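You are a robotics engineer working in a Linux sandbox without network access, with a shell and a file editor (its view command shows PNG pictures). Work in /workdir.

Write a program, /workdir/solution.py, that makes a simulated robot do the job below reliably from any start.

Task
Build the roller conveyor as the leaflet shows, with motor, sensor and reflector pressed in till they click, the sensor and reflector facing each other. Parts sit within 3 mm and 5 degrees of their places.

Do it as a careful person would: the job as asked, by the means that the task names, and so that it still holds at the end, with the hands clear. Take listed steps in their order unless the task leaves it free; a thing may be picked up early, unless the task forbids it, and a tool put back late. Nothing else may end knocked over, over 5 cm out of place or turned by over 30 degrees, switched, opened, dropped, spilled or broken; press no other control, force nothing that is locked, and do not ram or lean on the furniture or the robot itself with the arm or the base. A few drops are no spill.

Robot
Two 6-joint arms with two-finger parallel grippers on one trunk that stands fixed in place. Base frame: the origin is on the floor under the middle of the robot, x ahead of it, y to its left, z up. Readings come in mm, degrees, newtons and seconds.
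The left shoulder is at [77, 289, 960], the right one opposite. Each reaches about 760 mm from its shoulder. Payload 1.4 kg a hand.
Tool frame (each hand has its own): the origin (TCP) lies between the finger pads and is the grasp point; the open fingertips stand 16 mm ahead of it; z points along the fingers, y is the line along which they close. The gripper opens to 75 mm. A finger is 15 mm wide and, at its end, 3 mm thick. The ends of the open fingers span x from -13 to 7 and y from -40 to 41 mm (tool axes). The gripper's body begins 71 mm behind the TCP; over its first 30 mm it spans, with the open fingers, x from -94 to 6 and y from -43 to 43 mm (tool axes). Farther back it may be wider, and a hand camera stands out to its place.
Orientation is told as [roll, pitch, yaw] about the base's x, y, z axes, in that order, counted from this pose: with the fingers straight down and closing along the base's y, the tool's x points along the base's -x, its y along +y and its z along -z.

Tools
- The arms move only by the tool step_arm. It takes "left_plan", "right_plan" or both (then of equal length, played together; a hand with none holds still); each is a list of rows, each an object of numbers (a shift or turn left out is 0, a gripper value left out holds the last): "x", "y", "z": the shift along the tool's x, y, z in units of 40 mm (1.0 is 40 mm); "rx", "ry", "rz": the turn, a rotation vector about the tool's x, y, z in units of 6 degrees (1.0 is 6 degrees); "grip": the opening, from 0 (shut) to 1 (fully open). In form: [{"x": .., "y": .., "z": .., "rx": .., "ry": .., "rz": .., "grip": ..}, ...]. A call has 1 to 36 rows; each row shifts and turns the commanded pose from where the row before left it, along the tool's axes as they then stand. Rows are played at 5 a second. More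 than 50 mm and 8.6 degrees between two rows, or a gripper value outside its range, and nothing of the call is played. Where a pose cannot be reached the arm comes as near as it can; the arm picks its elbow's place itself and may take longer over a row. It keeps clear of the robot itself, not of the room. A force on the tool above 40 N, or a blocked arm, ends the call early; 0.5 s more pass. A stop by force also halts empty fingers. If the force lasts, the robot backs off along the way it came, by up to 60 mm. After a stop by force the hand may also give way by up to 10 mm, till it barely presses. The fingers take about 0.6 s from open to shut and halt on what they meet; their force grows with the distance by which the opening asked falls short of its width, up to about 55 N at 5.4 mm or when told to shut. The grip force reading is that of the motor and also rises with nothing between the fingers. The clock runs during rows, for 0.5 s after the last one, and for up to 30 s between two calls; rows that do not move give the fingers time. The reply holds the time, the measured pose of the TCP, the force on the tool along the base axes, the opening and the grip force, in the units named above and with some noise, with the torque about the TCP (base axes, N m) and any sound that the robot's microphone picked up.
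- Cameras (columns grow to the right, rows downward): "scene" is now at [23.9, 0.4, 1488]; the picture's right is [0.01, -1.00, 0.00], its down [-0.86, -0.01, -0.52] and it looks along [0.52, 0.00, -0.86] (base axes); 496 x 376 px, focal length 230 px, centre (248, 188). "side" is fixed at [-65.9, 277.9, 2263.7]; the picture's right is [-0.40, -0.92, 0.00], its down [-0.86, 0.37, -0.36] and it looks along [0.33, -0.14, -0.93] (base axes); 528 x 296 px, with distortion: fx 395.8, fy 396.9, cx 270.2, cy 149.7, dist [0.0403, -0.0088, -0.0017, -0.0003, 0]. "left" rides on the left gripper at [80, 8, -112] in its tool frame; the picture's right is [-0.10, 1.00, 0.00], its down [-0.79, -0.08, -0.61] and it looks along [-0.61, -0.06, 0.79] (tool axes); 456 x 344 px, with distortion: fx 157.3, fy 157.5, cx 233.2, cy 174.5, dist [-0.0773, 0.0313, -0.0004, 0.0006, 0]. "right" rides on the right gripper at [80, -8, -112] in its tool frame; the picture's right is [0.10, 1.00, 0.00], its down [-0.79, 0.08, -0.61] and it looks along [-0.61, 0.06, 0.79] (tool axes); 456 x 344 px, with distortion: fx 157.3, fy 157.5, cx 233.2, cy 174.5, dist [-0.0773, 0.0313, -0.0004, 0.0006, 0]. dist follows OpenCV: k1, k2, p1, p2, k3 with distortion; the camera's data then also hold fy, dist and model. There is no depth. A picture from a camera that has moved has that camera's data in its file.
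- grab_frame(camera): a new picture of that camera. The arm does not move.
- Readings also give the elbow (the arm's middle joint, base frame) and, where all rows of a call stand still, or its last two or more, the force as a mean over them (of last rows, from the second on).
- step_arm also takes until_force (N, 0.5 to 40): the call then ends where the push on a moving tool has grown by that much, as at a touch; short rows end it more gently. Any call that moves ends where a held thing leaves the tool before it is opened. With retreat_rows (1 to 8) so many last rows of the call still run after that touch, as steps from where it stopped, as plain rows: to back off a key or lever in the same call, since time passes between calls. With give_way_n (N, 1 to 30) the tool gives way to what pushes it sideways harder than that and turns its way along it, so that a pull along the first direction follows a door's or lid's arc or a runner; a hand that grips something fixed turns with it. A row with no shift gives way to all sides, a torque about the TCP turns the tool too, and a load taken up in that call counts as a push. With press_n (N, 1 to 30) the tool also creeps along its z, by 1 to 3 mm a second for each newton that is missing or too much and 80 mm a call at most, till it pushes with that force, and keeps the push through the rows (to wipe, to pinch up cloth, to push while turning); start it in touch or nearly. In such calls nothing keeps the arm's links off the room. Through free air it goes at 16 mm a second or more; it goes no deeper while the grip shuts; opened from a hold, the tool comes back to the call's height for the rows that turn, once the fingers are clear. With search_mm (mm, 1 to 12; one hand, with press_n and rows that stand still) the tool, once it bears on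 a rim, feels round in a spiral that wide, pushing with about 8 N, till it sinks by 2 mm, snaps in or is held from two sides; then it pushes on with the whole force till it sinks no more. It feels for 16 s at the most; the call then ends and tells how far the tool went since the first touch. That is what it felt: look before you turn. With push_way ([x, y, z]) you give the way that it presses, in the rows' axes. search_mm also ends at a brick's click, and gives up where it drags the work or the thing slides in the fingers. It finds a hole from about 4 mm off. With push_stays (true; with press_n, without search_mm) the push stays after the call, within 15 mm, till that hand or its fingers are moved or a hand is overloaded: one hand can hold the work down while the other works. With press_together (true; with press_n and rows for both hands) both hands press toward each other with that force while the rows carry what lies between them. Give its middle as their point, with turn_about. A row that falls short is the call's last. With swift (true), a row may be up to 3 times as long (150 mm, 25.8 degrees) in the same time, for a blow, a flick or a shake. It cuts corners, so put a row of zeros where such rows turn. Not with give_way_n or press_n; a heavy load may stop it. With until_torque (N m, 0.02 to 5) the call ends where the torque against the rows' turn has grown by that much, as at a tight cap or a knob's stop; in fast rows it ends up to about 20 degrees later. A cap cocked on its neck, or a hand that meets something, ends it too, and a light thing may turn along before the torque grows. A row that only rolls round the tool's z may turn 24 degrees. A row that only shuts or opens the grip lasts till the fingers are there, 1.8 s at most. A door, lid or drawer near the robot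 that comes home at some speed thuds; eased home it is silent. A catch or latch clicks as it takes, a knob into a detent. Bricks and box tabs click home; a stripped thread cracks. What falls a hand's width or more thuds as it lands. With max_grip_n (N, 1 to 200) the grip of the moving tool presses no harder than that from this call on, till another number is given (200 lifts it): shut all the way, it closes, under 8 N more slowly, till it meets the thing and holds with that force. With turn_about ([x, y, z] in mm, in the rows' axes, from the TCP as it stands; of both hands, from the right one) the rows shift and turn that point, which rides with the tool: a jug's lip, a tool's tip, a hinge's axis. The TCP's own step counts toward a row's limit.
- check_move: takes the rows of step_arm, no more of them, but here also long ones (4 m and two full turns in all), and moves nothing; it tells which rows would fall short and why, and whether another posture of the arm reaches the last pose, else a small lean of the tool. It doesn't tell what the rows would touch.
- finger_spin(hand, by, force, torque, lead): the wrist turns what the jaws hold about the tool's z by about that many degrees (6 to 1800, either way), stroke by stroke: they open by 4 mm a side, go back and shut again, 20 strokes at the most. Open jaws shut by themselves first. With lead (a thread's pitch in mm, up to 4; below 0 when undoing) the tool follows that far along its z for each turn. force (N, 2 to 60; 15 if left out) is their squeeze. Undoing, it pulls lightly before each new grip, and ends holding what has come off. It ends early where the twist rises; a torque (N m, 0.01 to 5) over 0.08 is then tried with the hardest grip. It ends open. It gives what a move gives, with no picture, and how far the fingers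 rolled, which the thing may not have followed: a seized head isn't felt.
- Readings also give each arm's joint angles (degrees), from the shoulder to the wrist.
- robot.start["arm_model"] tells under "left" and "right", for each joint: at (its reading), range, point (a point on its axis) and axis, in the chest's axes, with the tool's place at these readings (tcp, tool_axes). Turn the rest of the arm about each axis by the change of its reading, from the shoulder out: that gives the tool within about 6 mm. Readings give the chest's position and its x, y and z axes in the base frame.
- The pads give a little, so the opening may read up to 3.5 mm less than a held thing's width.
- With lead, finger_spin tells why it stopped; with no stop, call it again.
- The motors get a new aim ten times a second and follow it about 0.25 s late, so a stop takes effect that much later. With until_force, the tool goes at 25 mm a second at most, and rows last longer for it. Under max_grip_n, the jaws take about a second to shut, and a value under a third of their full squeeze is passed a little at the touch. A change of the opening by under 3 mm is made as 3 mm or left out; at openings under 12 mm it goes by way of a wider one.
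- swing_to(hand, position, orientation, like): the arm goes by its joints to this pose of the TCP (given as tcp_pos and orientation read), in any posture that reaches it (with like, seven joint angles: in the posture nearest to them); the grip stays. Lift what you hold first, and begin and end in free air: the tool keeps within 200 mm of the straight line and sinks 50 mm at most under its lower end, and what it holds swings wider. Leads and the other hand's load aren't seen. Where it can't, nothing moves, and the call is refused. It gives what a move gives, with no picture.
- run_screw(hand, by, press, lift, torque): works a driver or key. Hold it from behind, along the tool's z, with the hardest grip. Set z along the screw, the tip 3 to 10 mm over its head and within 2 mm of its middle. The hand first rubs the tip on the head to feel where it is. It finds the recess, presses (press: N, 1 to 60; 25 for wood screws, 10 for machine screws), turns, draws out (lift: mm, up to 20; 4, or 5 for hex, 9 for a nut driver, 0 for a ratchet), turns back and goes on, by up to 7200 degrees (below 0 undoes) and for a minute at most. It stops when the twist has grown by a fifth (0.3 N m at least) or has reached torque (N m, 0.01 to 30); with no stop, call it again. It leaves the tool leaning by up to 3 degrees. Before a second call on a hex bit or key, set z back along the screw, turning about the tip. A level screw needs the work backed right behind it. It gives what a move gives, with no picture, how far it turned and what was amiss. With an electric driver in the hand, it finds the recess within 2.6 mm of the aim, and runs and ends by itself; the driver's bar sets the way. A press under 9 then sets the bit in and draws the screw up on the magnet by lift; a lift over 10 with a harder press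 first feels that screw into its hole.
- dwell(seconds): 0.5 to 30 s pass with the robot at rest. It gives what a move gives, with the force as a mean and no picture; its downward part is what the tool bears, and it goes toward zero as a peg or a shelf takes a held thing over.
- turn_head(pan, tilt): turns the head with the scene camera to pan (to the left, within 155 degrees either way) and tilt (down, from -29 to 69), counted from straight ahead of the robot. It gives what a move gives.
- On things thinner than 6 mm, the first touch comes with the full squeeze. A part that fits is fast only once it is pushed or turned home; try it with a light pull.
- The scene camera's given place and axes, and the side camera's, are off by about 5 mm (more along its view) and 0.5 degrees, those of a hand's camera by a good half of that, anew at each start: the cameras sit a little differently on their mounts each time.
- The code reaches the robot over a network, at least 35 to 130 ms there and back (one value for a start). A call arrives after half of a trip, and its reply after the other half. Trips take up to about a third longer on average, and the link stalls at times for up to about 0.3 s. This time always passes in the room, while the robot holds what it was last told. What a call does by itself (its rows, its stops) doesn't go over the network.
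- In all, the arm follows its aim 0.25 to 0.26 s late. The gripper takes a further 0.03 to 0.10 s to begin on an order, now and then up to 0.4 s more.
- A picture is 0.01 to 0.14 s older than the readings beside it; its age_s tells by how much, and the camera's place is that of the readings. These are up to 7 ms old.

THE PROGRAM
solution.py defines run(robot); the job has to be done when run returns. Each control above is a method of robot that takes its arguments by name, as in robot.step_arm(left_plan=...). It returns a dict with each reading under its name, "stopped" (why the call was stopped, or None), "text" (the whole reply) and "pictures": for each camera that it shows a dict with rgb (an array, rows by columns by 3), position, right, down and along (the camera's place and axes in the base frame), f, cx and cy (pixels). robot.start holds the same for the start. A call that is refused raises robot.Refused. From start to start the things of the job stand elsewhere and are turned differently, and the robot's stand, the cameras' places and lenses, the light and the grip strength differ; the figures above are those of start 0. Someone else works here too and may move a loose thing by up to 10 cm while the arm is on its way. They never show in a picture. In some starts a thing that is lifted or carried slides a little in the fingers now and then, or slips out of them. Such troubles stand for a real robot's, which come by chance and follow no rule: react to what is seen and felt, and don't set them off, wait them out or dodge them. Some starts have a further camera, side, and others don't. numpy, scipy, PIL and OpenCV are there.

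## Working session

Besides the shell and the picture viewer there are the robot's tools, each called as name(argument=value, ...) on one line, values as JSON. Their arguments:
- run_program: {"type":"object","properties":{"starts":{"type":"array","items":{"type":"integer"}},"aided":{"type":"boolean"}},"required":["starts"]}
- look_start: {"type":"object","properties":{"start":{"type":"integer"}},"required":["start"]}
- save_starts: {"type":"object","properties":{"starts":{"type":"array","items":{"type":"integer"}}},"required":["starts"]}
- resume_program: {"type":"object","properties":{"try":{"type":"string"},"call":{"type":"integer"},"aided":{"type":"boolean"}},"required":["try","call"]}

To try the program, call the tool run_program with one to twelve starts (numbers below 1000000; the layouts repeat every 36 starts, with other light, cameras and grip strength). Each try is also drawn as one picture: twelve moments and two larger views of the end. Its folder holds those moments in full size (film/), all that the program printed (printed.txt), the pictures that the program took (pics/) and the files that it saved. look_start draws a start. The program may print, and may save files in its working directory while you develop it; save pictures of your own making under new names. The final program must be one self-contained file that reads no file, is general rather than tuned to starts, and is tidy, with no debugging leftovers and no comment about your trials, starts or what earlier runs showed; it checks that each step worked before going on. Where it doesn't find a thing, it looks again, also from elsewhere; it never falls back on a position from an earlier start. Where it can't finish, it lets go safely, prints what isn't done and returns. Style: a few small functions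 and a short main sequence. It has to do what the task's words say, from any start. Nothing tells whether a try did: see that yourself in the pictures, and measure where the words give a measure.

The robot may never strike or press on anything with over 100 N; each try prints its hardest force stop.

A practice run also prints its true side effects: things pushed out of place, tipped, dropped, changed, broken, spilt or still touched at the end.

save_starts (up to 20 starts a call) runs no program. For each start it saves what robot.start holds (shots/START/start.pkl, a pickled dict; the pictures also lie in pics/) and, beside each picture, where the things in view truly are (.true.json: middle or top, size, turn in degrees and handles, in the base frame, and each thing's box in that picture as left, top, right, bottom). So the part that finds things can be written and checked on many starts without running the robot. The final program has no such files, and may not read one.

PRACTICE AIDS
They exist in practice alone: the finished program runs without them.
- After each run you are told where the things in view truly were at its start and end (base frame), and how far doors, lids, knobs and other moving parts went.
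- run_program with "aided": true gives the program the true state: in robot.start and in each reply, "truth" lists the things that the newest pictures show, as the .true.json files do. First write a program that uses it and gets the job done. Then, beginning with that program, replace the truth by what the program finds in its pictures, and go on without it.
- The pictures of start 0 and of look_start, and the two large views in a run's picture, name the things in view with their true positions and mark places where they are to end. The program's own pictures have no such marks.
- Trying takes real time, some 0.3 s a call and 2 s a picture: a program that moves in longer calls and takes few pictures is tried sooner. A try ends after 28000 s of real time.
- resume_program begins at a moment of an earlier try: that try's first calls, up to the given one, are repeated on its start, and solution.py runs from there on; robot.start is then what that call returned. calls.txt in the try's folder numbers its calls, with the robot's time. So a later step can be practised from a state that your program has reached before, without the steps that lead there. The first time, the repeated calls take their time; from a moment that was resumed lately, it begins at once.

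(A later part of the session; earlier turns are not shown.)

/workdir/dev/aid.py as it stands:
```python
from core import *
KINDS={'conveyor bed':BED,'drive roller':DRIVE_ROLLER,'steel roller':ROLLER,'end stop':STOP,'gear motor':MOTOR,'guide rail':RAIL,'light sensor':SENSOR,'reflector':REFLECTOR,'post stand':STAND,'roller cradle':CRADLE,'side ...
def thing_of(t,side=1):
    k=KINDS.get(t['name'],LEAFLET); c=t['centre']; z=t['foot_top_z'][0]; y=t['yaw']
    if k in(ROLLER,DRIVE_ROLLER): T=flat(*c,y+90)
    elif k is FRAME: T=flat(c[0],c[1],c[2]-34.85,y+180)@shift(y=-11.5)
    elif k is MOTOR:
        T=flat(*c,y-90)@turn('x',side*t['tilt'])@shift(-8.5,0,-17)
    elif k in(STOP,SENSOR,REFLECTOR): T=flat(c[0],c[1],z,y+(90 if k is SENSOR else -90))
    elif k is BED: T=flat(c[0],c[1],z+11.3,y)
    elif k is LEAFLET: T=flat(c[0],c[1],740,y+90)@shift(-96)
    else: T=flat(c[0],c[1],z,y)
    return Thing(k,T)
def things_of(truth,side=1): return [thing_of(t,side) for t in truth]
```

```bash
cd /workdir; cat src/p7_find.py src/p8_cell.py
```

```text
# ---------------------------------------------------------------- finding things on the table

COLOURS = {      # lightness and its spread, redness and greenness (all as against the table's), and how telling it is
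    'table': (0, 0.1, 0, 0, 0), 'paper': (0.05, 0.2, -0.05, -0.01, 1), 'steel': (-0.4, 0.4, -0.04, -0.008, 0.5),
    'slate': (-0.7, 0.2, -0.09, -0.02, 3), 'black': (-1.4, 0.4, -0.05, -0.015, 0.8), 'wood': (-0.45, 0.3, 0.11, -0.01, 1),
    'yellow': (-0.35, 0.45, 0.28, 0.09, 1), 'red': (-0.9, 0.45, 0.35, -0.15, 1.5), 'orange': (-0.7, 0.45, 0.39, -0.07, 1.5),
    'green': (-0.7, 0.4, -0.14, 0.22, 3), 'blue': (-0.7, 0.45, -0.32, -0.09, 1.5)}
HOLDERS = CRADLE, STAND
WORK_AREA = np.array([(150, -620), (800, 680)])


def grid(area, step, z):
    x, y = np.meshgrid(*[np.arange(low, high, step) for low, high in area.T], indexing='ij')
    return np.dstack([x, y, 0 * x + z])


def table_colour(views):
    points = grid(WORK_AREA + [(80, 150), (-200, -150)], 20, TABLE).reshape(-1, 3)
    return np.median(np.concatenate([sample(v.rgb, v.pixels(points[unhidden(v, points, [])])) for v in views]), 0)


def likeness(rgb, colour):
    """How like a colour these pixels are, from 0 to 1; they are given in units of the table's colour."""
    light, spread, redness, greenness, _ = COLOURS[colour]
    r, g, b = np.moveaxis(rgb, -1, 0)
    total, hue = r + g + b + 0.15, complex(redness, greenness)
    off = ((r - b + 1j * (g - (r + b) / 2)) / total - hue) * np.exp(-1j * np.angle(hue))
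    along, across = off.real / (0.014 + 0.3 * abs(hue)), off.imag / (0.012 + 0.07 * abs(hue))
    return np.exp(-0.5 * (((np.log(total / 3.15) - light) / spread) ** 2 + along ** 2 + across ** 2))


def balance(view, table):
    """Give a view its colours in units of the table's, with broad light and shade evened out."""
    rgb = np.float32(view.rgb / table)
    grey = rgb.mean(2) + 1e-3
    bare = likeness(rgb / grey[..., None], 'table') * view.mask * np.minimum(grey, 1) ** 4
    shade = cv2.blur(bare * grey + 0.01, (41, 41)) / cv2.blur(bare + 0.01, (41, 41))
    view.tones = rgb / shade[..., None]


def evidence(view, pixels, feature):
    """For a colour: 1 where it shows, -1 on the bare table, else 0. For 'edge': the doubled direction of slopes."""
    if feature == 'edge':
        dx, dy = np.gradient(np.log(sample(view.light, pixels) @ np.ones(3, np.float32) + 12))
        return (dx + 1j * dy) ** 2 / (dx * dx + dy * dy + 0.01)
    rgb = sample(view.tones, pixels)
    return np.log((likeness(rgb, feature) + 0.05) / (likeness(rgb, 'table') + 0.05)) / 3


def table_rim(view):
    """Points all round the table's top."""
    points = grid(WORK_AREA + [(-50, -150), (250, 150)], 6, TABLE)
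    bare = np.uint8(likeness(sample(view.tones, view.pixels(points)), 'table') > 0.03)
    _, labels, stats, _ = cv2.connectedComponentsWithStats(cv2.erode(bare, np.ones((3, 3))))
    hull = cv2.convexHull(np.float32(points[labels == 1 + stats[1:, 4].argmax(), :2]))[:, 0]
    rim = np.linspace(hull, np.roll(hull, -1, 0), 20, axis=1).reshape(-1, 2)
    return np.c_[rim, np.full(len(rim), TABLE)]


def rivals(kind, things):
    """The things with which this kind cannot share a place: parts may lie on the wooden holders."""
    return [t for t in things if t.kind not in HOLDERS or kind in HOLDERS]


def unexplained(view, rim, things):
    """A mask of the pixels on the table that none of these things accounts for."""
    mask = cv2.fillPoly(0 * view.mask, [np.int32(view.pixels(rim))], 1) & view.mask
    for thing in things:
        for solid in thing.kind.shape.solids:
            corners = apply(thing.pose, solid.corners)
            if apply(inv(view.pose), corners)[:, 2].min() > 10:
                view.outline(corners, mask, grow=1)
    return mask


def probes(shape, rest):
    """Rows of a point, the feature to look for there, and its weight."""
    def some(rows, count):
        return rows[np.random.default_rng(0).permutation(len(rows))[:count]]

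    rows, shares = [], {c: COLOURS[c][4] for c in shape.colours}
    for colour, share in shares.items():
        points = some(shape.patches[shape.colours == colour, :3], 48 // len(shares))
        rows += [(point, colour, share / sum(shares.values()) / len(points)) for point in apply(rest, points)]
    edges = np.c_[apply(rest, shape.points), shape.tangents @ rest[:3, :3].T]
    edges = some(edges[np.abs(edges[:, 5]) < 0.1], 50)
    return rows + [(e[:3], 'edge', -complex(e[3], -e[4]) ** 2 * 1.2 / len(edges)) for e in edges]


def layer(views, masks, points, features):
    """Maps of the views' mean evidence for some features on a level grid of points."""
    maps, count = dict.fromkeys(features, 0), 1
    for view, mask in zip(views, masks):
        pixels = view.pixels(points)
        count += sample(view.mask, pixels, cv2.INTER_NEAREST)
        for feature in features:
            maps[feature] += sample(mask, pixels, cv2.INTER_NEAREST) * evidence(view, pixels, feature)
    return {f: np.complex64(m / count) for f, m in maps.items()}


def proposals(views, kind, area, rim, things, count):
    """Try a kind of thing in every resting pose within an area; return the likeliest distinct poses."""
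    radius, span = kind.shape.radius, 40 if kind is LEAFLET else 90 if kind.half_turn else 180
    step = max(4, radius / 28)
    margin = int(1.5 * norm(kind.shape.corners[:, :2], axis=1).max() / step) + int(kind.shape.corners.max() / step)
    spots, wide = grid(area, step, TABLE), grid(area + np.array([[-margin], [margin + 1]]) * step, step, TABLE)
    masks, found = [unexplained(view, rim, rivals(kind, things)) for view in views], []
    for rest in kind.rests:
        points, features, weights = (np.array(column) for column in zip(*probes(kind.shape, rest)))
        levels = np.round(points[:, 2] / (1.5 * step)) * 1.5 * step
        layers = {z: layer(views, masks, wide + [0, 0, z + 3], set(features[levels == z])) for z in set(levels)}
        for yaw in np.arange(-span, span, min(12, 80 * step / radius)):
            cells = np.round(apply(turn('z', yaw), points)[:, :2] / step).astype(int) + margin
            turned = np.complex64(weights * np.exp(-2j * np.radians(yaw) * (features == 'edge')))
            total = sum(layers[z][feature][i:i + spots.shape[0], j:j + spots.shape[1]] * weight
                        for (i, j), z, feature, weight in zip(cells, levels, features, turned)).real.copy()
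            peaks = np.flatnonzero(total == cv2.dilate(total, np.ones((5, 5))))
            found += [(total.flat[i], flat(*spots.reshape(-1, 3)[i], yaw) @ rest)
                      for i in peaks[np.argsort(-total.flat[peaks])[:4]]]
    chosen = []
    for _, pose in sorted(found, key=lambda f: -f[0]):
        if len(chosen) < count and all(distance(kind, pose, other) > 3 * step + 0.15 * radius for other in chosen):
            chosen.append(pose)
    return chosen


def distance(kind, A, B):
    """How far the corners of a thing move between two poses."""
    corners = kind.shape.corners
    return min(norm(apply(A @ turn('z', 180 * half), corners) - apply(B, corners), axis=1).max()
               for half in {0, kind.half_turn})


def rested(kind, pose, things):
    """The nearest pose in which a thing lies flat, on the table or on a wooden holder."""
    rest = min(kind.rests, key=lambda r: norm(r[2, :3] - pose[2, :3]))
    level = flat(0, 0, 0, yaw_of(pose @ inv(rest))) @ rest
    middle = apply(pose, kind.shape.middle[None])
    held = any(t.kind in HOLDERS and t.kind.shape.holds(apply(inv(t.pose), middle) * [1, 1, 0] + [0, 0, 1])[0]
               for t in things)
    return shift(*(middle - apply(level, kind.shape.middle[None]))[0, :2], TABLE + 8 * held) @ level


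def shown_patches(view, thing, others):
    """The pixels of the patches on a thing's faces, and how large each one shows."""
    patches = thing.kind.shape.patches
    points, normals = apply(thing.pose, patches[:, :3]), patches[:, 3:6] @ thing.pose[:3, :3].T
    areas = np.maximum(((view.pose[:3, 3] - points) * normals).sum(1), 0) * patches[:, 6]
    return view.pixels(points), areas * unhidden(view, points, [thing, *others]) + 1e-9


def colour_support(view, thing, others):
    """The mean evidence for a thing's colours where a view shows its faces."""
    (pixels, areas), colours = shown_patches(view, thing, others), thing.kind.shape.colours
    support = {c: evidence(view, pixels[colours == c], c) @ areas[colours == c] / (areas[colours == c].sum() + 1)
               for c in np.unique(colours)}
    return np.average([0.35, *support.values()], weights=[0.7] + [COLOURS[colour][4] for colour in support]) - 0.35


def marking_support(view, thing, others):
    """How the red light from a thing's faces correlates with its marking."""
    if not thing.kind.marking:
        return 0
    (pixels, areas), colours = shown_patches(view, thing, others), thing.kind.shape.colours
    spread = np.cov(colours == thing.kind.marking[0], np.log(sample(view.light, pixels)[:, 0] + 2),
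                    aweights=areas * np.isin(colours, thing.kind.marking))
    return spread[0, 1] / np.sqrt((spread[0, 0] + 0.002) * (spread[1, 1] + 0.05))


def examine(view, kind, pose, others):
    """Fit a resting thing to a view from about this pose; return it with a score from about 0 to 2."""
    thing = Thing(kind, rested(kind, pose, others))
    found = fit([view], [thing], shift(*thing.middle), (6, 6, 1.5, 0.5, 0.5, 500 / kind.shape.radius), COARSE[2:8], others)
    thing.pose = found.motion @ thing.pose
    crowded = clearance(moved(thing.pose, kind.balls), rivals(kind, others), 0) < -6
    edges = visible_edges(view, [thing], others)
    shown = np.sqrt(edges.lengths @ edges.sizes / (kind.shape.lengths @ np.where(kind.shape.smooth, 0.1, 0.45)))
    return thing, (found.quality + colour_support(view, thing, others)) * shown - crowded


def judge(views, kind, pose, others):
    """Examine a pose in the three views that show it best."""
    points = apply(pose, kind.shape.points[::8])
    worth = np.array([unhidden(v, points, others).mean() * v.f[0] / norm(v.pose[:3, 3] - pose[:3, 3]) for v in views]) ** 2
    best = np.argsort(-worth)[:3]
    things, scores = zip(*[examine(views[i], kind, pose, others) for i in best])
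    return things[np.argmax(scores * worth[best] ** 0.2)], np.average(scores, weights=worth[best] + 1e-9)


def find(views, kind, area, rim, others, count=4):
    """The best match for a kind of thing within an area, and its score."""
    found = [judge(views, kind, pose, others) for pose in proposals(views, kind, area, rim, others, count)]
    best = max(found, key=lambda f: f[1])
    return max([best] + [judge(views, kind, best[0].pose @ twin, others) for twin in kind.twins[1:]], key=lambda f: f[1])


def orient(view, part, others):
    """Tell which way round a part lies, by this view and the earlier ones. Return whether that has changed."""
    twins = [examine(view, part.kind, part.pose @ twin, others) for twin in part.kind.twins]
    votes = part.votes + np.array([score + marking_support(view, thing, others) for thing, score in twins])
    note('twins', [t[1] for t in twins], [marking_support(view, t[0], others) for t in twins], list(votes))  #dbg
    best = votes.argmax()
    part.pose, part.votes = twins[best][0].pose if best else part.pose, np.roll(votes, -best)
    return best > 0


# ---------------------------------------------------------------- keeping track of the table

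STOCK = {BED: 1, LEAFLET: 1, RAIL: 2, CRADLE: 1, STAND: 1, STOP: 1, SENSOR: 1, REFLECTOR: 1, FRAME: 2, ROLLER: 4,
         DRIVE_ROLLER: 1, MOTOR: 1}


class Cell:
    """The arms, and all that is known to lie on the table."""

    def __init__(self, robot):
        self.robot, self.rim = robot, None
        self.arms = [Arm(robot, side) for side in ('left', 'right')]
        self.arms[0].partner, self.arms[1].partner = self.arms[::-1]
        self.things = [Thing(MOUNT, shift(z=820))]

    @property
    def chains(self):
        return [arm.chain for arm in self.arms]

    @property
    def bed(self):
        return next(t for t in self.things if t.kind is BED)

    @property
    def assembly(self):
        return [t for t in self.things if t.kind is BED or t.fitted]

    def besides(self, *things):
        return [t for t in self.things if t not in things]

    def lacking(self):
        return [kind for kind, count in STOCK.items() if sum(t.kind is kind for t in self.things) < count]

    def use(self, arm=None):
        """Park every arm but this one."""
        for other in self.arms:
            if other is not arm and gap(other.pose, other.rest_pose())[0] > 40:
                other.travel(other.rest_pose(), self.things)
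        return arm

    def look(self, arm):
        view = arm.look()
        balance(view, arm.table)
        return view

    def look_at(self, arm, points, distance, swivel=0, part=None):
        """A view of some points, or None if the arm has no way to get one."""
        pose, cost = viewpoint(arm, points, distance, self.things, self.besides(part), swivel)
        if np.isfinite(cost):
            self.use(arm).travel(pose, self.things, 75)
            return self.look(arm)

    def overview(self, pan=0):
        self.use()
        self.robot.turn_head(pan=pan, tilt=60)
        view = View(self.robot.grab_frame(camera='scene')['pictures']['scene'])
        balance(view, table_colour([view]))
        self.rim = table_rim(view) if self.rim is None else self.rim
        return view

    def gather(self, views, demands):
        """Add the lacking things that the views show, the clearest first."""
        for demand, kind in itertools.product(demands, STOCK):
            while kind in self.lacking():
                thing, score = find(views, kind, WORK_AREA, self.rim, self.things)
                note('find', kind.name, demand, score, thing.middle, truth=thing)  #dbg
                if score < demand:
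                    break
                self.things.append(thing)

    def blind_spots(self, views):
        """Points over the free table, the one that the views have shown least first."""
        points = grid(WORK_AREA + [(40, 80), (-60, -80)], 15, TABLE + 15).reshape(-1, 3)
        points = points[clearance(np.c_[points, np.zeros(len(points))][:, None], rivals(ROLLER, self.things), 0) > 10]
        seen = sum(unhidden(v, points, self.things) * (v.f[0] / norm(points - v.pose[:3, 3], axis=1)) ** 2 for v in views)
        near = np.exp(-(norm(points[:, None, :2] - points[None, :, :2], axis=2) / 30) ** 2)
        return points[np.argsort(-near @ (1 / (seen + 0.03)))]

    def complete(self):
        """Search the table, from ever new viewpoints, till no thing is lacking."""
        if not self.lacking():
            return
        views, tried = [self.overview()], []
        self.gather(views, (0.8, 0.65))
        while self.lacking() and len(tried) < 16:
            spot = next(p for p in self.blind_spots(views) if all(norm(p - other) > 90 for other in tried))
            tried.append(spot)
            view = self.look_at(self.arms[int(spot[1] < 0)], spot + np.c_[circle(0, 0, 25, 8), np.zeros(8)], 290, (0, 45, -45)[len(tried) % 3])
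            note('spot', spot, view is not None)  #dbg
            if view:
                views.append(view)
                self.gather([views[0], view], (0.7, 0.55))
        if set(self.lacking()) - set(HOLDERS):
            raise Trouble('not found: ' + ', '.join(kind.name for kind in self.lacking()))

    def refresh(self, view, part):
        """Measure a part and its neighbours anew. Those that have gone are looked for nearby, else count as lacking."""
        def nearness(thing):
            return norm(thing.middle - part.middle) - thing.kind.shape.radius

        for thing in sorted(self.besides(*self.assembly), key=lambda t: t is not part):
            kind, others = thing.kind, self.besides(thing)
            shown = unhidden(view, apply(thing.pose, kind.shape.points[::4]), others).mean()
            if thing is not part and (kind in (MOUNT, LEAFLET) or nearness(thing) > 130 or shown < 0.7):
                continue
            found, score = examine(view, kind, thing.pose, others)
            if score < 0.6:
                area = thing.middle[:2] + np.array([[-130], [130]])
                found, score = max((found, score), find([view], kind, area, self.rim, others), key=lambda f: f[1])
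            note('refresh', kind.name, shown, score, distance(kind, thing.pose, found.pose), truth=found)  #dbg
            if distance(kind, thing.pose, found.pose) > 20:
                thing.votes = 0.0
            thing.pose = found.pose
            if score < 0.4:
                self.things.remove(thing)
            elif thing is part:
                orient(view, part, others)


def get_to_know(cell):
    """Find the things from above, calibrate both arms on the bed, and search for what is still lacking."""
    for arm in cell.arms:
        arm.swing(arm.model.solve(arm.rest_pose()))
    for pan in (0, 15, -15):
        if set(cell.lacking()) & {BED, LEAFLET, SENSOR, REFLECTOR}:
            cell.gather([cell.overview(pan)], (0.8, 0.65))
    if set(cell.lacking()) & {BED, LEAFLET}:
        raise Trouble('the bed and the leaflet are not both in sight')
    for arm in cell.arms:
        learn_arm(cell.use(arm), cell.bed, cell.things)
    cell.complete()
```

```bash
cd /workdir; cat src/p9_work.py; cat dev/harness.py; cat dev/stub.py; cat dev/ed.py dev/build.py
```

```text
# ---------------------------------------------------------------- handling the parts

Step = namedtuple('Step', 'kind seat entries tilt')      # entries: the heights over its seat at which a part may catch
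STEPS = ([Step(MOTOR, flat(-80, 0, 0, 90), [4.6], 3)]
         + [Step(FRAME, flat(0, y, 0, yaw), [12.6], 0) for y, yaw in ((46, 0), (-46, 180))]
         + [Step(ROLLER if x > -80 else DRIVE_ROLLER, flat(x, 0, 45.2, 90), [24.6, 15], 0) for x in SLOTS]
         + [Step(RAIL, flat(0, y, 58.8, 0), [11], 0) for y in (46, -46)]
         + [Step(STOP, flat(106, 0, 28.7, 90), [30, 15], 0),
            Step(SENSOR, flat(40, -88, 0, 90), [12.2], 7), Step(REFLECTOR, flat(40, 88, 0, -90), [12.2], 7)])


def seats_of(cell, step):
    """The poses in which a part is at home. Those that rest on the frames follow the frames' play."""
    seat = cell.bed.pose @ step.seat
    plays = [untwist(inv(seat) @ t.pose @ inv(cell.bed.pose @ t.seat) @ seat) for t in cell.assembly
             if t.kind is FRAME and step.seat[2, 3] > 0 and abs(t.seat[1, 3] - step.seat[1, 3]) < 50]
    if plays:
        seat = seat @ twist(np.mean(plays, 0) * [1, 1, 0, 0, 0, 1])
    rolls = LEANS if step.kind in (ROLLER, DRIVE_ROLLER) else [0]
    return np.array([seat @ turn('z', 180 * half) @ turn('x', roll) for half in {0, step.kind.half_turn} for roll in rolls])


def hover_over(arm, tool, least, opening, things):
    """Travel to the lowest pose over this one that leaves room all round."""
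    poses = np.array([arm.over(tool, height) for height in np.linspace(least, 160, 5)])
    room = clearance(arm_balls(arm.chain, arm.joints_for(poses), np.full(5, opening)), things)
    arm.travel(poses[np.minimum(room, 12).argmax()], things, None if arm.load else opening)


def lower(arm, tool, height, bend=None):
    """Move straight to a height over a tool pose."""
    arm.glide([arm.over(tool, h) for h in np.linspace(arm.pose[2, 3] - tool[2, 3], height, 4)[1:]], bend)


def choose(cell, step):
    """Take a close look at the handiest part for a step, and plan how to grasp it."""
    seats = seats_of(cell, step)
    seated = put_costs(cell.chains, step.kind, seats, cell.things).min(0)
    parts = [t for t in cell.things if t.kind is step.kind and not t.fitted]
    takes = [best_take(cell.chains, t, np.minimum(seated, REGRASP + 3), cell.besides(t)) for t in parts]
    part, take = min(zip(parts, takes), key=lambda pair: pair[1].cost)
    for arm in cell.arms[::-1] if take.arm else cell.arms:
        view = cell.look_at(arm, part.spots(), 170 + part.kind.shape.radius / 2, part=part)
        if view:
            cell.refresh(view, part)
            break
    if set(cell.lacking()) - set(HOLDERS):
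        raise Trouble('something has been moved')
    take = plan_take(cell.chains, part, seats, cell.besides(part))
    note('take', part.kind.name, take.cost, take.arm, take.grasp, take.opening)  #dbg
    if take.tool is None:
        raise Trouble(f'no way to grasp the {part.kind.name}')
    return part, take


def close_in(cell, arm, part, take):
    """Bring the open fingers round a part, looking as the hand comes down."""
    expected, planned = part.pose, inv(part.pose) @ take.tool
    hover_over(arm, take.tool, 65, take.opening, cell.things)
    views = [cell.look(arm)]
    cell.refresh(views[0], part)
    if part not in cell.things or norm(apply(part.pose, part.kind.shape.corners) - apply(expected, part.kind.shape.corners), axis=1).max() > 22:
        raise Trouble(f'the {part.kind.name} is not where it was')
    for height in (30, 0):
        tool = part.pose @ planned
        lower(arm, tool, height)
        arm.settle(arm.over(tool, height), tool[:3, 3], 2.2, (20, 20, 20), 3)
        views.append(cell.look(arm))
        for some in (views[-1:], views):
            found = fit(some, [part], shift(*part.middle), (3, 3, 2, 0.5, 0.5, 3), COARSE[2:], cell.besides(part))
            note('close', height, found.quality, found.size, untwist(shift(*-part.middle) @ found.motion @ shift(*part.middle)), view=(views[-1], [part]) if len(some) == 1 else None)  #dbg
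            if found.quality < 0.3:
                raise Trouble(f'the {part.kind.name} is not where it was')
        part.pose = found.motion @ part.pose
    if orient(views[-1], part, cell.besides(part)):
        raise Trouble(f'the {part.kind.name} lies another way round')
    tool = part.pose @ planned
    arm.settle(tool, tool[:3, 3], 2, (20, 20, 20), 3)
    return tool


def pick(cell, part, take):
    """Grasp a part, lift it, and see how it sits in the fingers."""
    arm, kind = cell.use(cell.arms[take.arm]), part.kind
    tool = close_in(cell, arm, part, take)
    for _ in range(2):
        slack = untwist(inv(arm.pose) @ tool) * [1, 0, 1, 0, 1, 0]
        arm.grip(0)
        note('gripped', arm.width, kind.widths[take.grasp], arm.miss(tool, tool[:3, 3]))  #dbg
        if -5 < arm.width - kind.widths[take.grasp] < 2:
            break
        arm.grip(take.opening)
        arm.settle(shift(z=3) @ arm.pose, tool[:3, 3], 0.8, (20, 20, 20), 3)
    else:
        part.failed.append(take.grasp)
        raise Trouble(f'the {kind.name} is not in the fingers as it should be')
    part.failed = []
    cell.things.remove(part)
    arm.load, arm.hold = part, twist(slack) @ inv(kind.grips[take.grasp])
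    arm.rise(45)
    sight_load(arm, [cell.look(arm)], cell.things, 1.5)
    return arm


def sight_load(arm, views, others, sideways, tool=None):
    """Measure how the part sits between the pads, where it may have slid down or swung round."""
    tool, part = arm.pose if tool is None else tool, arm.load
    frame, part.pose = tool @ shift(z=PAD) @ turn('y', np.degrees(np.arctan2(-tool[2, 0], -tool[2, 2]))), tool @ arm.hold
    found = fit(views, [part], frame, (sideways, 0.7, 3, 0.7, 3, 0.7), COARSE[1:] + FINE[-1:], others)
    note('load', found.quality, found.size, untwist(inv(frame) @ found.motion @ frame), arm.width, view=(views[0], [Thing(part.kind, found.motion @ part.pose)]))  #dbg
    if found.quality < 0.25:
        raise Trouble(f'the {part.kind.name} does not show in the fingers')
    part.pose = found.motion @ part.pose
    arm.hold = inv(tool) @ part.pose


def let_go(cell, arm):
    part, arm.load = arm.load, None
    cell.things.append(part)
    arm.relax()
    arm.grip(opened(arm.width + 1.5, 4))
    arm.rise(50)


def set_down(cell, arm, place):
    """Lower the held part onto the table till it touches, and let go."""
    hover_over(arm, place @ inv(arm.hold), 35, arm.width, cell.things)
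    sight_load(arm, [cell.look(arm)], cell.things, 0.3)
    tool = place @ inv(arm.hold)
    lower(arm, tool, 6)
    arm.settle(shift(z=5) @ tool, tool[:3, 3], 2, (40, 40, 50))
    for depth in (2, 6, 10):
        lower(arm, tool, -depth, 0)
        note('down', depth, arm.miss(tool, tool[:3, 3]))  #dbg
        if arm.pose[2, 3] > tool[2, 3] - depth + 3:
            break
    arm.load.pose = rested(arm.load.kind, place, [])
    let_go(cell, arm)


def watch(cell, arm, seat):
    """Bring the other arm's camera to see the held part at its seat from the side. Return the arms that see it."""
    tools = shift(z=np.array([15, 80])) @ seat @ inv(arm.hold)
    postures = [arm.joints, *np.where(np.isnan(arm.chain.solve(tools)), arm.joints, arm.chain.solve(tools))]
    part = Thing(arm.load.kind, tools[0] @ arm.hold)
    sight, things = part.middle - (tools[0] @ arm.mount)[:3, 3], [*cell.things, arm.load]
    pose, cost = viewpoint(arm.partner, part.spots(24), 215, things + [arm.body(postures, 25)],
                           cell.things + [arm.body(postures[1:2])], slant=50, across=sight / norm(sight))
    eye = part.middle - (pose @ arm.partner.mount)[:3, 3]  #dbg
    note('watch', cost, norm(eye), np.degrees(np.arccos(eye @ sight / norm(eye) / norm(sight))))  #dbg
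    if np.isinf(cost):
        return [arm]
    arm.partner.travel(pose, things, 75)
    return [arm, arm.partner]


def sight_assembly(cell, arms, part):
    """A view from each arm, set right by the assembly in it, and the motion from the first arm's world to the true one."""
    views, motions, assembly = [cell.look(arm) for arm in arms], [], cell.assembly
    for view in views:
        found = fit([view], assembly, shift(*part.middle), (4, 4, 4, 1, 1, 1), COARSE[1:], [part, *cell.besides(part, *assembly)])
        note('view', found.quality, found.size, untwist(shift(*-part.middle) @ found.motion @ shift(*part.middle)))  #dbg
        if found.quality < 0.35:
            raise Trouble('the bed is not where it was')
        motions.append(inv(found.motion))
        view.pose = motions[-1] @ view.pose
    for frame in [t for t in assembly if t.kind is FRAME]:
        frame.pose = cell.bed.pose @ frame.seat
        frame.pose = fit(views, [frame], frame.pose, (1, 1, 0.1, 0.2, 0.1, 0.5), FINE, [part, *cell.besides(part, frame)]).motion @ frame.pose
    return views, motions[0]


class Fitting:
    """Puts the part that an arm holds into one of a step's seats."""

    def __init__(self, cell, arm, step, index):
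        self.cell, self.arm, self.step, self.index = cell, arm, step, index
        self.part, self.seat = arm.load, seats_of(cell, step)[index]
        hover_over(arm, self.seat @ inv(arm.hold), step.entries[0] + 22, arm.width, cell.things)
        self.part.pose, arm.clicked = arm.held, False
        self.arms = watch(cell, arm, self.seat)

    def sight(self):
        """Measure the part in the fingers, and where the seat lies for this arm."""
        arm, self.part.pose = self.arm, self.arm.held
        views, motion = sight_assembly(self.cell, self.arms, self.part)
        sight_load(arm, views, self.cell.things, 3 if len(views) > 1 else 0.3, motion @ arm.pose)
        self.seat = inv(motion) @ seats_of(self.cell, self.step)[self.index]
        for i, view in enumerate(views):  #dbg
            note('bed' if i == 0 else 'side', self.offset() if i == 0 else '', view=(view, [self.part] + self.cell.assembly))  #dbg

    def offset(self):  #dbg
        return untwist(inv(self.seat) @ self.arm.held)  #dbg
  #dbg
    def heights(self):
        """How far the part's corners are above their places."""
        corners = self.part.kind.shape.corners
        return apply(self.arm.held, corners)[:, 2] - apply(self.seat, corners)[:, 2]

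    def lower(self, offset, height, bend=None):
        lower(self.arm, self.seat @ offset @ inv(self.arm.hold), height, bend)

    def dip(self, offset, entry, depth):
        """Line the part up over an entry, at an offset from its seat, and lower it. Return whether it has passed."""
        arm = self.arm
        self.sight()
        if self.heights().mean() > entry + 15:
            self.lower(offset, entry + 8)
            self.sight()
        goal = shift(z=entry) @ self.seat @ offset
        arm.poise(goal @ inv(arm.hold), goal[:3, 3], (15, 15, max(20, 0.6 * self.part.kind.shape.corners[:, 0].max())))
        for _ in range(2):
            if self.heights().mean() > entry - 2:
                arm.dip(self.heights().mean() - entry + depth, goal[:3, 3])
                note('dipped', entry, self.offset())  #dbg
        return self.heights().mean() < entry - 2

    def drop_in(self, attempt):
        """Lower the part straight into its seat, on later attempts a little aside."""
        offset = shift(*np.array([np.cos(2.4 * attempt), np.sin(2.4 * attempt)]) * 0.7 * np.sqrt(max(attempt - 1, 0)))
        if not all(self.heights().mean() < entry - 2 or self.dip(offset, entry, 5) for entry in self.step.entries):
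            return False
        self.lower(np.eye(4), -3, 0)
        self.arm.push(self.arm.pressing((0, 0, -2.5)))
        self.sight()
        note('seated', self.heights().min(), self.heights().max())  #dbg
        return self.heights().mean() < 2.5 and self.heights().max() < 5

    def slide_in(self, attempt):
        """Set the part's foot down with a corner in its socket, slide it into that corner, stand it up and press."""
        arm, step, entry, corners = self.arm, self.step, self.step.entries[0], np.array([45, 135, 225, 315])
        offsets = turn('z', corners) @ shift(-step.tilt / 3.5) @ turn('y', step.tilt) @ turn('z', -corners)
        ways = (self.seat @ turn('z', corners))[:, :3, 0]
        cost = effort(arm.chain, shift(z=entry) @ self.seat @ offsets @ inv(arm.hold), arm.width, self.cell.things, 0)
        cost -= ways @ (self.seat[:3, 3] - arm.chain.base) / 125
        best = np.argsort(cost)[attempt // 2 % max(1, min(np.isfinite(cost).sum(), 2))]
        note('corner', cost, best)  #dbg
        if not self.dip(offsets[best], entry, 2.5):
            arm.push(arm.pressing(2.2 * ways[best] - [0, 0, 2]))
            note('slid', self.offset())  #dbg
        if norm((arm.held - self.seat)[:2, 3]) > 7:
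            return False
        upright = untwist(inv(arm.held) @ shift(*arm.held[:3, 3] - self.seat[:3, 3]) @ self.seat)
        arm.glide([arm.held @ twist(share * upright) @ inv(arm.hold) for share in (0.33, 0.67, 1)],
                  arm.pressing(ways[best] - [0, 0, 3]))
        note('upright', self.offset())  #dbg
        if entry > 8:
            arm.push(arm.pressing(0.5 * ways[best] - [0, 0, 4]))
        self.sight()
        note('sunk', self.heights().min(), self.heights().max())  #dbg
        return self.heights().mean() < 0.75 * entry and norm((arm.held - self.seat)[:2, 3]) < 3 and self.press_home()

    def press_home(self):
        """Press on the part, harder and harder, till it clicks."""
        for force in (12, 18, 24, 30):
            with contextlib.suppress(Trouble):
                if not self.arm.clicked:
                    self.arm.push(self.arm.pressing((0, 0, -force)))
                    note('press', force, self.offset())  #dbg
        return self.arm.clicked

    def insert(self):
        """Get the part in. Where it stays on a rim, lift it and try again."""
        for attempt in range(12):
            if (self.slide_in if self.step.tilt else self.drop_in)(attempt):
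                return
            self.arm.relax()
            self.arm.rise(self.step.entries[0] + 9 - self.heights().min())
        raise Trouble(f'the {self.part.kind.name} does not go in')

    def check(self):
        """Measure the part that has been let go against the bed, and count it as fitted if it is at home."""
        cell, part = self.cell, self.part
        part.pose = seat = seats_of(cell, self.step)[self.index]
        views, _ = sight_assembly(cell, self.arms, part)
        found = fit(views, [part], seat, (1.5, 1.5, 1.5, 1, 1, 1), COARSE[2:], cell.besides(part))
        part.pose, part.seat = found.motion @ seat, inv(cell.bed.pose) @ seat
        part.fitted = self.arm.clicked or found.quality > 0.35 and distance(part.kind, part.pose, seat) < 3.5
        note('check', part.fitted, found.quality, found.size, untwist(inv(seat) @ part.pose), view=(views[-1], [part] + cell.assembly))  #dbg


def deliver(cell, arm, step):
    """Take the held part to its seat, or to a place on the table from which a better grasp leads there."""
    part, seats = arm.load, seats_of(cell, step)
    tool, opening = inv(arm.hold), opened(arm.width, 4)
    direct = effort(arm.chain, seats @ tool, opening, cell.things, 0)
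    cell.use(arm)
    if direct.min() > REGRASP:
        seated = put_costs(cell.chains, part.kind, seats, cell.things).min(0)
        places, onward, _ = detours(cell.chains, part, seated, cell.things)
        indirect = onward + effort(arm.chain, places @ tool, opening, cell.things, 0)
        note('detour', direct.min(), indirect.min())  #dbg
        if indirect.min() < direct.min():
            return set_down(cell, arm, places[indirect.argmin()])
    if np.isinf(direct.min()):
        raise Trouble(f'no way to put the {part.kind.name} down')
    fitting = Fitting(cell, arm, step, direct.argmin())
    fitting.insert()
    let_go(cell, arm)
    fitting.check()


def recover(cell):
    """After a mishap: get the hands up, and keep in them only what is really there."""
    for arm in cell.arms:
        if arm.pose[2, 3] < TABLE + 130:
            arm.relax()
            if not arm.load and arm.width < 70:
                arm.grip(opened(arm.width, 5))
            arm.rise(60)
        if arm.load and arm.width < 1.5:
            arm.load = None


def install(cell, step):
    goal = len(cell.assembly) + 1
    for _ in range(10):
        try:
            arm = next((arm for arm in cell.arms if arm.load), None)
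            if not arm:
                cell.complete()
                arm = pick(cell, *choose(cell, step))
            deliver(cell, arm, step)
        except Trouble as trouble:
            print('trying again:', trouble)
            note('TROUBLE', trouble)  #dbg
            recover(cell)
        if len(cell.assembly) == goal:
            return
    raise Trouble(f'the {step.kind.name} is not in its place')


def run(robot):
    cell = Cell(robot)
    try:
        get_to_know(cell)
        for step in STEPS:
            install(cell, step)
        print('the conveyor is built')
    except Trouble as trouble:
        print('not finished:', trouble)
    cell.use()
import os; os.environ['OMP_NUM_THREADS']=os.environ['OPENBLAS_NUM_THREADS']='1'
import pickle,time,core,traceback,copyreg
from aid import *
from draw import draw
from PIL import Image
KN={k.name:k for k in vars(core).values() if isinstance(k,Kind)}
def kind_named(n): return KN[n]
copyreg.pickle(Kind,lambda k:(kind_named,(k.name,)))
class Rec:
    def __init__(s,r,n=0): s.r=r; s.start=r.start; s.Refused=r.Refused; s.n=n; s.t=0; s.truth=[]; s.pic=None
    def __reduce__(s): return (str,('robot',))
    def __getattr__(s,k):
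        def f(**a):
            r=getattr(s.r,k)(**a); s.n+=1; s.t=r.get('time_s',s.t)
            if k=='grab_frame': s.truth=r.get('truth') or []
            x=r['text']
            odd=[l for l in x.splitlines() if l.strip() and not l.startswith(('left_','right_','chest','head pan','time','left joints','right joints','stops so far'))]
            if odd and k!='grab_frame': core.note('EVENT',k,odd)
            return r
        return f
def fmt(a):
    if isinstance(a,np.ndarray):
        if a.shape==(6,): a=np.r_[a[:3],np.degrees(a[3:])]
        return '['+' '.join(f'{v:.1f}' for v in a.ravel())+']'
    if isinstance(a,(float,np.floating)): return f'{a:.2f}'
    if isinstance(a,list): return '['+' '.join(map(fmt,a))+']'
    return str(a)
def setup(robot,n=0):
    R=Rec(robot,n); f=open('notes.txt','w'); os.makedirs('ov',exist_ok=True); os.makedirs('dump',exist_ok=True)
    def note(*a,truth=None,view=None,dump=None):
        s=' '.join(map(fmt,a))
        if truth is not None:
            C=[t for t in things_of(R.truth) if t.kind is truth.kind]
            if C: s+=' off '+fmt(min((truth.middle-t.middle for t in C),key=norm))
        if view is not None and a[0] in('bed','check'):
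            T=things_of(R.truth); part=view[1][0]; bed=next(t for t in view[1] if t.kind is BED)
            tb=[t for t in T if t.kind is BED]; tp=[t for t in T if t.kind is part.kind]
            if tb and tp:
                tp=min(tp,key=lambda t:norm(t.middle-part.middle)); t=apply(inv(tb[0].pose),tp.middle[None])[0]
                s+=' true '+fmt(t)+' err '+fmt(apply(inv(bed.pose),part.middle[None])[0]-t)
        if view is not None:
            try: Image.fromarray(draw(view[0],view[1],s=2,crop=False)[::-1,::-1]).save(f'ov/{R.n:04d}_{a[0]}.jpg',quality=88)
            except Exception as e: s+=f' (draw {e})'
            v=copy.copy(view[0]); v.light=v.tones=None
            pickle.dump((v,view[1],dump,R.truth),open(f'dump/{R.n:04d}_{a[0]}.pkl','wb'))
        print(R.n,f'{R.t:.0f}s',s,file=f,flush=True)
    g=open('trace.txt','w')
    def trace(a,part,r):
        z=lambda v:' '.join(f'{x:.2f}' for x in v)
        print(R.n,a.side[0],len(part)-1,'q',z(a.q),'lag',z(a.aim-a.q),'bias',z(a.bias),'F',r[a.side+'_force'],'w',a.width,file=g,flush=True)
        if r['stopped'] or 'out of reach' in r['text']: print(part.round(1),file=g,flush=True)
    core.note=note; core.trace=trace; core.print=lambda *a:None; return R
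def job(robot,resume=None,upto=13,troubles=4):
    if resume:
        cell,first,n=pickle.load(open(resume,'rb')); R=setup(robot,n); cell.robot=R
        for a in cell.arms: a.robot=R
    else: R=setup(robot); cell=Cell(R); first=-1
    rec=core.recover; count=[0]
    def recover(c):
        count[0]+=1
        if count[0]>troubles: raise SystemError('too many troubles')
        rec(c)
    core.recover=recover
    try:
        for i in range(first,upto):
            if i<0: get_to_know(cell); continue
            pickle.dump((cell,i,R.n),open(f'step{i}.pkl','wb')); core.note('STEP',i,STEPS[i].kind.name)
            count[0]=0; install(cell,STEPS[i])
        print('built',round(time.process_time()))
    except (Trouble,SystemError) as t: print('not finished:',i,t); return
    cell.use()
import sys; sys.path.insert(0,'/workdir/dev')
from harness import job
def run(robot): job(robot,troubles=5)
import os; os.chdir('/workdir/src')
import glob
def F(n): return glob.glob(f'p{n}_*.py')[0]
def sub(n,a,b,all=False):
    f=F(n); s=open(f).read(); assert a in s,(f,a); open(f,'w').write(s.replace(a,b) if all else s.replace(a,b,1))
def between(n,a,b,new):
    f=F(n); s=open(f).read(); i=s.index(a); j=s.index(b,i) if b else len(s); open(f,'w').write(s[:i]+new+s[j:])
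import glob,sys
src=''.join(open(f).read() for f in sorted(glob.glob('/workdir/src/p*.py')))
open('/workdir/dev/core.py','w').write(src+'\n\ndef note(*a,**k): pass\ndef trace(*a,**k): pass\n')
open('/workdir/dev/final.py','w').write(''.join(l for l in src.splitlines(True) if not l.rstrip().endswith('#dbg')))
```

View /workdir/start0/pics/000_scene.png

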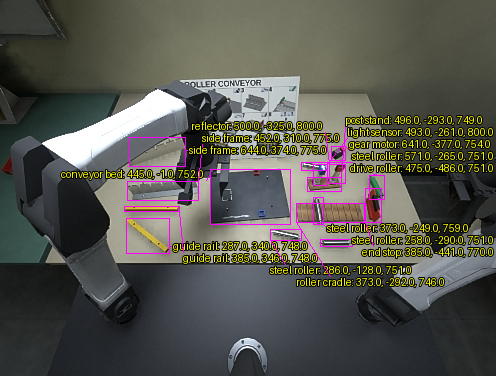

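```bash
cd /workdir; ls runs | tail -30; cat dev/sm.py; cat dev/z.py; cat dev/tr.py; cat dev/aid.py; du -sh runs; df -h . | tail -1
```

```text
015_start13
015_start14
015_start17
015_start21
015_start23
015_start24
015_start27
015_start31
015_start32
015_start35
015_start7
016_start0
016_start9
017_start0
017_start14
017_start24
018_start14
019_start0
019_start14
019_start24
020_start0
021_start0
021_start14
021_start24
022_start0
022_start14
022_start24
022_start3
022_start5
022_start7
# one-line-per-step summary of runs
import sys,glob,re,os
for d in sorted(sum((glob.glob(f'/workdir/runs/{a}*') for a in sys.argv[1:]),[])):
    if not os.path.exists(d+'/notes.txt'): continue
    print('==',os.path.basename(d)); out=[]; cur=None
    for l in open(d+'/notes.txt'):
        p=l.split(); k=p[2]
        if k=='STEP': cur=dict(n=p[3],name=p[-1],call=p[0],t=p[1],ev=[],a=0,g=0); out.append(cur)
        elif cur is None:
            if k in('EVENT','TROUBLE'): print('  ',l.strip()[:120])
        elif k=='aimed': cur['a']+=1
        elif k=='gripped': cur['g']+=1
        elif k=='TROUBLE': cur['ev'].append(f'@{p[0]} '+' '.join(p[3:]).replace('the ',''))
        elif k=='EVENT': cur['ev'].append(f'@{p[0]} '+('snap' if 'snap' in l else ' '.join(p[4:])[:50]))
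        elif k=='check' and p[3]!='True': cur['ev'].append(f'@{p[0]} check false')
        elif k=='watch' and p[3]=='inf': cur['ev'].append('nowatch')
    print('  '+' | '.join(f"{c['n']}:{c['name'][:4]}@{c['call']} g{c['g']}a{c['a']}"+(' ['+'; '.join(c['ev'])+']' if c['ev'] else '') for c in out), 'end', p[0],p[1])
import sys
from e2 import *
from sheet import sheet
def show(run,items,s=4,m=45,cols=4,both=False):
    ims=[]
    for c,t in items:
        v,things,_=load(run,c,t); z=zoom(v,things,s,m); ims+=z if both else z[1:]
    sheet([np.ascontiguousarray(i) for i in ims],'/workdir/view/a.png',cols,1,False)
if __name__=='__main__':
    show(sys.argv[1],[(int(a.split('_')[0]),a.split('_')[1]) for a in sys.argv[5:]],int(sys.argv[2]),int(sys.argv[3]),int(sys.argv[4]))
# when did things truly move
import sys,glob,pickle
from harness import *
last={}
for f in sorted(glob.glob(f'/workdir/runs/{sys.argv[1]}/dump/*.pkl')):
    for t in pickle.load(open(f,'rb'))[3]:
        if any(n in t['name'] for n in sys.argv[2:]):
            c=np.array(t['centre'])
            if t['name'] not in last or norm(c-last[t['name']][0])>2: print(f.split('/')[-1],t['name'],c,t['yaw'],t.get('tilt'),'prev seen',last.get(t['name'],(0,0))[1])
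            last[t['name']]=c,f.split('/')[-1]
from core import *
KINDS={'conveyor bed':BED,'drive roller':DRIVE_ROLLER,'steel roller':ROLLER,'end stop':STOP,'gear motor':MOTOR,'guide rail':RAIL,'light sensor':SENSOR,'reflector':REFLECTOR,'post stand':STAND,'roller cradle':CRADLE,'side frame':FRAME}
def thing_of(t,side=1):
    k=KINDS.get(t['name'],LEAFLET); c=t['centre']; z=t['foot_top_z'][0]; y=t['yaw']
    if k in(ROLLER,DRIVE_ROLLER): T=flat(*c,y+90)
    elif k is FRAME: T=flat(c[0],c[1],c[2]-34.85,y+180)@shift(y=-11.5)
    elif k is MOTOR:
        T=flat(*c,y-90)@turn('x',side*t['tilt'])@shift(-8.5,0,-17)
    elif k in(STOP,SENSOR,REFLECTOR): T=flat(c[0],c[1],z,y+(90 if k is SENSOR else -90))
    elif k is BED: T=flat(c[0],c[1],z+11.3,y)
    elif k is LEAFLET: T=flat(c[0],c[1],740,y+90)@shift(-96)
    else: T=flat(c[0],c[1],z,y)
    return Thing(k,T)
def things_of(truth,side=1): return [thing_of(t,side) for t in truth]
3.2G	runs
/dev/vda        252G  4.9G   77G   6% /
```

```bash
cd /workdir; python dev/sm.py 022 | cut -c1-900; for s in 24 14 3 5 7; do echo == $s; grep -E " (corner|aimed|dipped|slid|upright|sunk|press|bed|check) " runs/022_start$s/notes.txt | head -14 | cut -c1-150; done
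```

```text
== 022_start0
  0:moto@46 g2a0 [@80 [stopped in row 11 (left hand): the held thing lef; @80 left arm was held up; @87 no way to grasp motor; @91 no way to grasp motor; @95 no way to grasp motor; @99 no way to grasp motor; @103 no way to grasp motor] end 103 280s
== 022_start14
  0:moto@41 g3a1 [@120 snap] | 1:fram@125 g1a17 [@290 side frame does not go in] | 2:fram@381 g1a12 [@529 side frame does not go in; @532 [stopped in row 19 (right hand): the arm was block; @532 right arm was held up; @536 [right hand out of reach, approached as far as the; @536 right arm was held up; @537 [left hand out of reach, approached as far as the ] end 537 803s
== 022_start24
  0:moto@43 g1a1 [@80 snap] | 1:fram@85 g1a14 [@254 side frame does not go in] | 2:fram@290 g1a3 | 3:roll@363 g1a2 | 4:roll@404 g1a2 | 5:roll@445 g1a19 | 6:roll@656 g1a12 | 7:roll@810 g2a2 [@853 check false; @857 no way to grasp steel roller; @859 no way to grasp steel roller; @863 no way to grasp steel roller; @867 no way to grasp steel roller; @871 no way to grasp steel roller; @875 no way to grasp steel roller] end 875 1285s
== 022_start3
  0:moto@47 g2a4 [@147 snap] | 1:fram@152 g1a4 | 2:fram@232 g1a5 | 3:roll@319 g1a46 [@492 drive roller does not go in; @653 drive roller does not go in; @811 drive roller does not go in] | 4:roll@839 g1a2 | 5:roll@886 g1a2 | 6:roll@922 g2a94 [@967 check false; @1165 steel roller does not go in; @1308 steel roller does not go in; @1456 steel roller does not go in; @1601 steel roller does not go in; @1756 steel roller does not go in; @1911 steel roller does not go in] end 1911 2446s
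== 022_start5
  0:moto@50 g2a72 [@235 [stopped in row 6 (right hand): the arm was blocke; @253 motor does not go in; @417 motor does not go in; @601 motor does not go in; @776 motor does not go in; @932 motor does not go in; @1086 motor does not go in] end 1086 1445s
== 022_start7
  0:moto@49 g2a2 [@121 snap] | 1:fram@126 g1a1 | 2:fram@161 g2a25 [@332 side frame does not go in; @489 side frame does not go in] | 3:roll@518 g1a3 | 4:roll@569 g1a2 | 5:roll@609 g1a37 [@766 steel roller does not go in; @898 steel roller does not go in] | 6:roll@1042 g1a29 [@1202 steel roller does not go in; @1370 steel roller does not go in] | 7:roll@1405 g2a2 | 8:rail@1472 g1a1 | 9:rail@1505 g1a2 | 10:stop@1550 g0a0 [@1553 something has been moved; @1601 not found: end stop, reflector; @1647 not found: end stop, reflector; @1696 not found: end stop; @1742 not found: end stop; @1787 not found: end stop] end 1787 3042s
== 24
4 4s find bed 0.80 1.30 [518.0 194.4 753.7] off [1.0 -4.6 -0.2]
60 149s corner [-2.2 2.9 2.2 -2.9] 3
62 149s bed [-0.3 0.1 26.2 -0.0 -0.5 0.0] true [-79.7 7.6 42.8] err [-0.4 0.4 0.6]
65 151s bed [-2.6 3.2 11.1 1.8 2.1 0.3] true [-82.8 5.8 26.8] err [0.1 0.7 1.0]
72 159s aimed [0.4 -0.5 0.8 0.3 -0.0 0.2] [0.5 -0.0 1.0]
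73 161s dipped 4.60 [-0.0 1.1 4.1 1.8 2.0 -0.1]
74 162s dipped 4.60 [0.0 1.2 4.0 1.8 2.0 -0.1]
75 164s slid [0.4 -1.7 2.4 1.3 2.0 -0.4]
76 166s upright [0.8 0.5 2.7 0.6 0.2 -0.1]
78 166s bed [-0.2 0.1 2.0 1.2 -0.1 -0.6] true [-79.7 7.6 17.8] err [0.0 0.7 1.3]
78 166s sunk 1.65 2.28
79 168s press 12 [-3.6 0.5 -2.8 1.5 0.7 -0.8]
80 170s press 18 [-6.4 0.8 -6.1 1.2 1.3 -0.8]
85 174s check True 0.70 122.90 [0.5 0.4 0.1 0.1 -0.0 -0.5] true [-79.7 7.6 16.8] err [-0.6 1.5 0.4]
== 14
4 5s find bed 0.80 1.26 [515.9 96.7 755.1] off [0.9 -1.3 1.3]
103 257s corner [-2.0 3.2 2.0 -3.2] 3
105 257s bed [-1.6 1.8 32.2 -0.4 1.1 0.3] true [-81.3 6.2 48.8] err [-0.7 1.0 0.3]
108 259s bed [0.7 0.9 10.9 2.0 0.5 -0.1] true [-79.3 8.2 27.8] err [-0.9 1.1 0.1]
112 263s aimed [0.4 -0.5 0.9 0.4 0.9 -1.1] [0.4 -0.1 1.0]
113 265s dipped 4.60 [-1.1 1.5 4.5 1.7 1.2 1.2]
114 266s dipped 4.60 [-0.9 1.6 4.5 1.8 1.2 1.2]
115 268s slid [-0.6 -1.6 4.2 1.4 1.1 1.0]
116 270s upright [1.1 0.8 1.3 0.4 0.1 0.2]
118 270s bed [-0.2 0.4 1.1 0.7 1.5 0.1] true [-80.3 7.2 17.8] err [0.1 1.6 0.2]
118 270s sunk -0.04 1.81
119 272s press 12 [-1.5 0.4 -0.8 0.8 1.5 0.1]
120 274s press 18 [-2.3 1.0 -2.1 0.7 1.7 0.2]
125 279s check True 0.68 128.37 [-0.1 0.7 0.1 -0.2 0.2 -0.2] true [-80.3 7.2 16.8] err [-0.4 1.3 0.3]
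== 3
4 4s find bed 0.80 1.18 [434.4 60.4 753.3] off [-3.6 2.4 -0.5]
85 224s corner [-1.1 3.1 1.2 -3.0] 3
87 224s bed [-0.8 3.0 29.4 -0.3 0.8 -0.1] true [-81.9 7.4 45.8] err [-1.2 0.5 0.5]
90 226s bed [-1.0 1.9 10.9 2.1 2.4 -0.1] true [-79.9 7.4 26.8] err [-1.4 0.8 0.8]
94 232s aimed [-1.0 0.2 -0.9 0.6 -0.4 0.9] [0.5 -0.2 1.0]
95 233s dipped 4.60 [0.8 0.7 6.0 1.5 2.4 -0.8]
96 235s dipped 4.60 [0.6 1.5 5.3 1.7 2.5 -0.8]
97 237s slid [0.8 -0.8 5.7 1.5 2.4 -0.9]
98 239s upright [1.4 1.3 5.4 0.5 0.2 -0.3]
100 239s bed [-1.1 0.4 5.2 1.0 1.0 -0.6] true [-78.9 8.4 20.8] err [-1.1 -0.7 1.4]
100 239s sunk 4.37 5.82
102 241s corner [-1.1 3.1 1.2 -3.0] 3
104 241s bed [-1.9 1.8 11.2 1.1 0.4 -0.8] true [-79.9 6.4 27.8] err [-1.4 0.3 0.4]
112 251s aimed [-0.3 0.8 -0.1 1.4 1.7 0.7] [0.5 -0.2 1.0]
== 5
4 4s find bed 0.80 1.18 [370.7 29.1 754.3] off [-1.3 -2.9 0.4]
94 252s corner [0.4 -3.9 -0.3 4.0] 1
96 252s bed [-1.2 -1.3 33.8 0.0 3.6 0.4] true [-78.8 9.8 48.8] err [0.0 -1.5 1.5]
99 256s bed [-2.4 -3.4 4.7 -2.3 -5.1 0.2] true [-78.8 9.8 24.8] err [1.4 -5.3 -2.3]
107 265s aimed [1.0 1.3 3.3 1.6 -1.6 -0.9] [0.3 0.3 1.0]
108 266s dipped 4.60 [-1.0 -0.1 3.4 -2.9 -3.3 1.0]
109 268s dipped 4.60 [-2.7 0.1 2.8 -2.9 -3.2 1.1]
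110 270s slid [-3.4 3.5 1.1 -2.7 -3.3 1.0]
111 272s upright [-3.5 1.2 -0.0 -0.5 -0.6 0.1]
113 272s bed [-4.3 -0.4 -1.5 -0.5 -0.4 0.2] true [-80.3 7.5 17.8] err [0.5 -3.4 -2.1]
113 272s sunk -1.78 -1.11
115 275s corner [0.5 -3.9 -0.4 4.0] 1
117 275s bed [-3.4 -0.7 8.8 -0.7 -0.4 0.5] true [-80.3 7.5 27.8] err [0.7 -2.5 -1.8]
119 278s aimed [0.9 0.3 1.9 -0.7 1.2 0.3] [0.3 0.3 1.0]
== 7
4 4s find bed 0.80 1.31 [467.8 202.1 754.6] off [-0.2 8.1 0.8]
86 232s corner [2.5 1.5 -2.2 -1.2] 2
88 232s bed [0.1 0.8 26.1 0.2 -0.1 0.1] true [-80.4 10.2 43.8] err [-0.3 -1.6 -0.6]
91 234s bed [1.8 -0.3 9.9 1.6 -1.4 0.7] true [-78.5 12.3 29.8] err [-0.8 -2.4 -2.6]
93 237s aimed [-0.5 -0.0 -0.1 0.0 0.6 -0.5] [0.6 -0.3 1.0]
94 238s dipped 4.60 [1.2 2.2 1.8 2.1 -2.4 0.5]
95 240s dipped 4.60 [1.2 2.0 1.7 2.1 -2.4 0.5]
96 242s upright [1.1 1.0 1.9 -0.4 -0.4 -0.2]
98 242s bed [1.8 1.7 1.6 -0.5 -1.1 -0.3] true [-80.5 12.2 21.8] err [-1.3 -2.3 -3.0]
98 242s sunk 1.05 2.37
99 244s press 12 [1.0 3.1 0.8 -0.2 -1.0 -0.4]
100 246s press 18 [0.5 3.3 0.3 -0.2 -0.9 -0.5]
101 248s press 24 [0.8 4.8 -0.8 0.1 -1.0 -0.6]
102 250s press 30 [1.2 8.1 -5.0 0.7 -1.2 -0.7]
```

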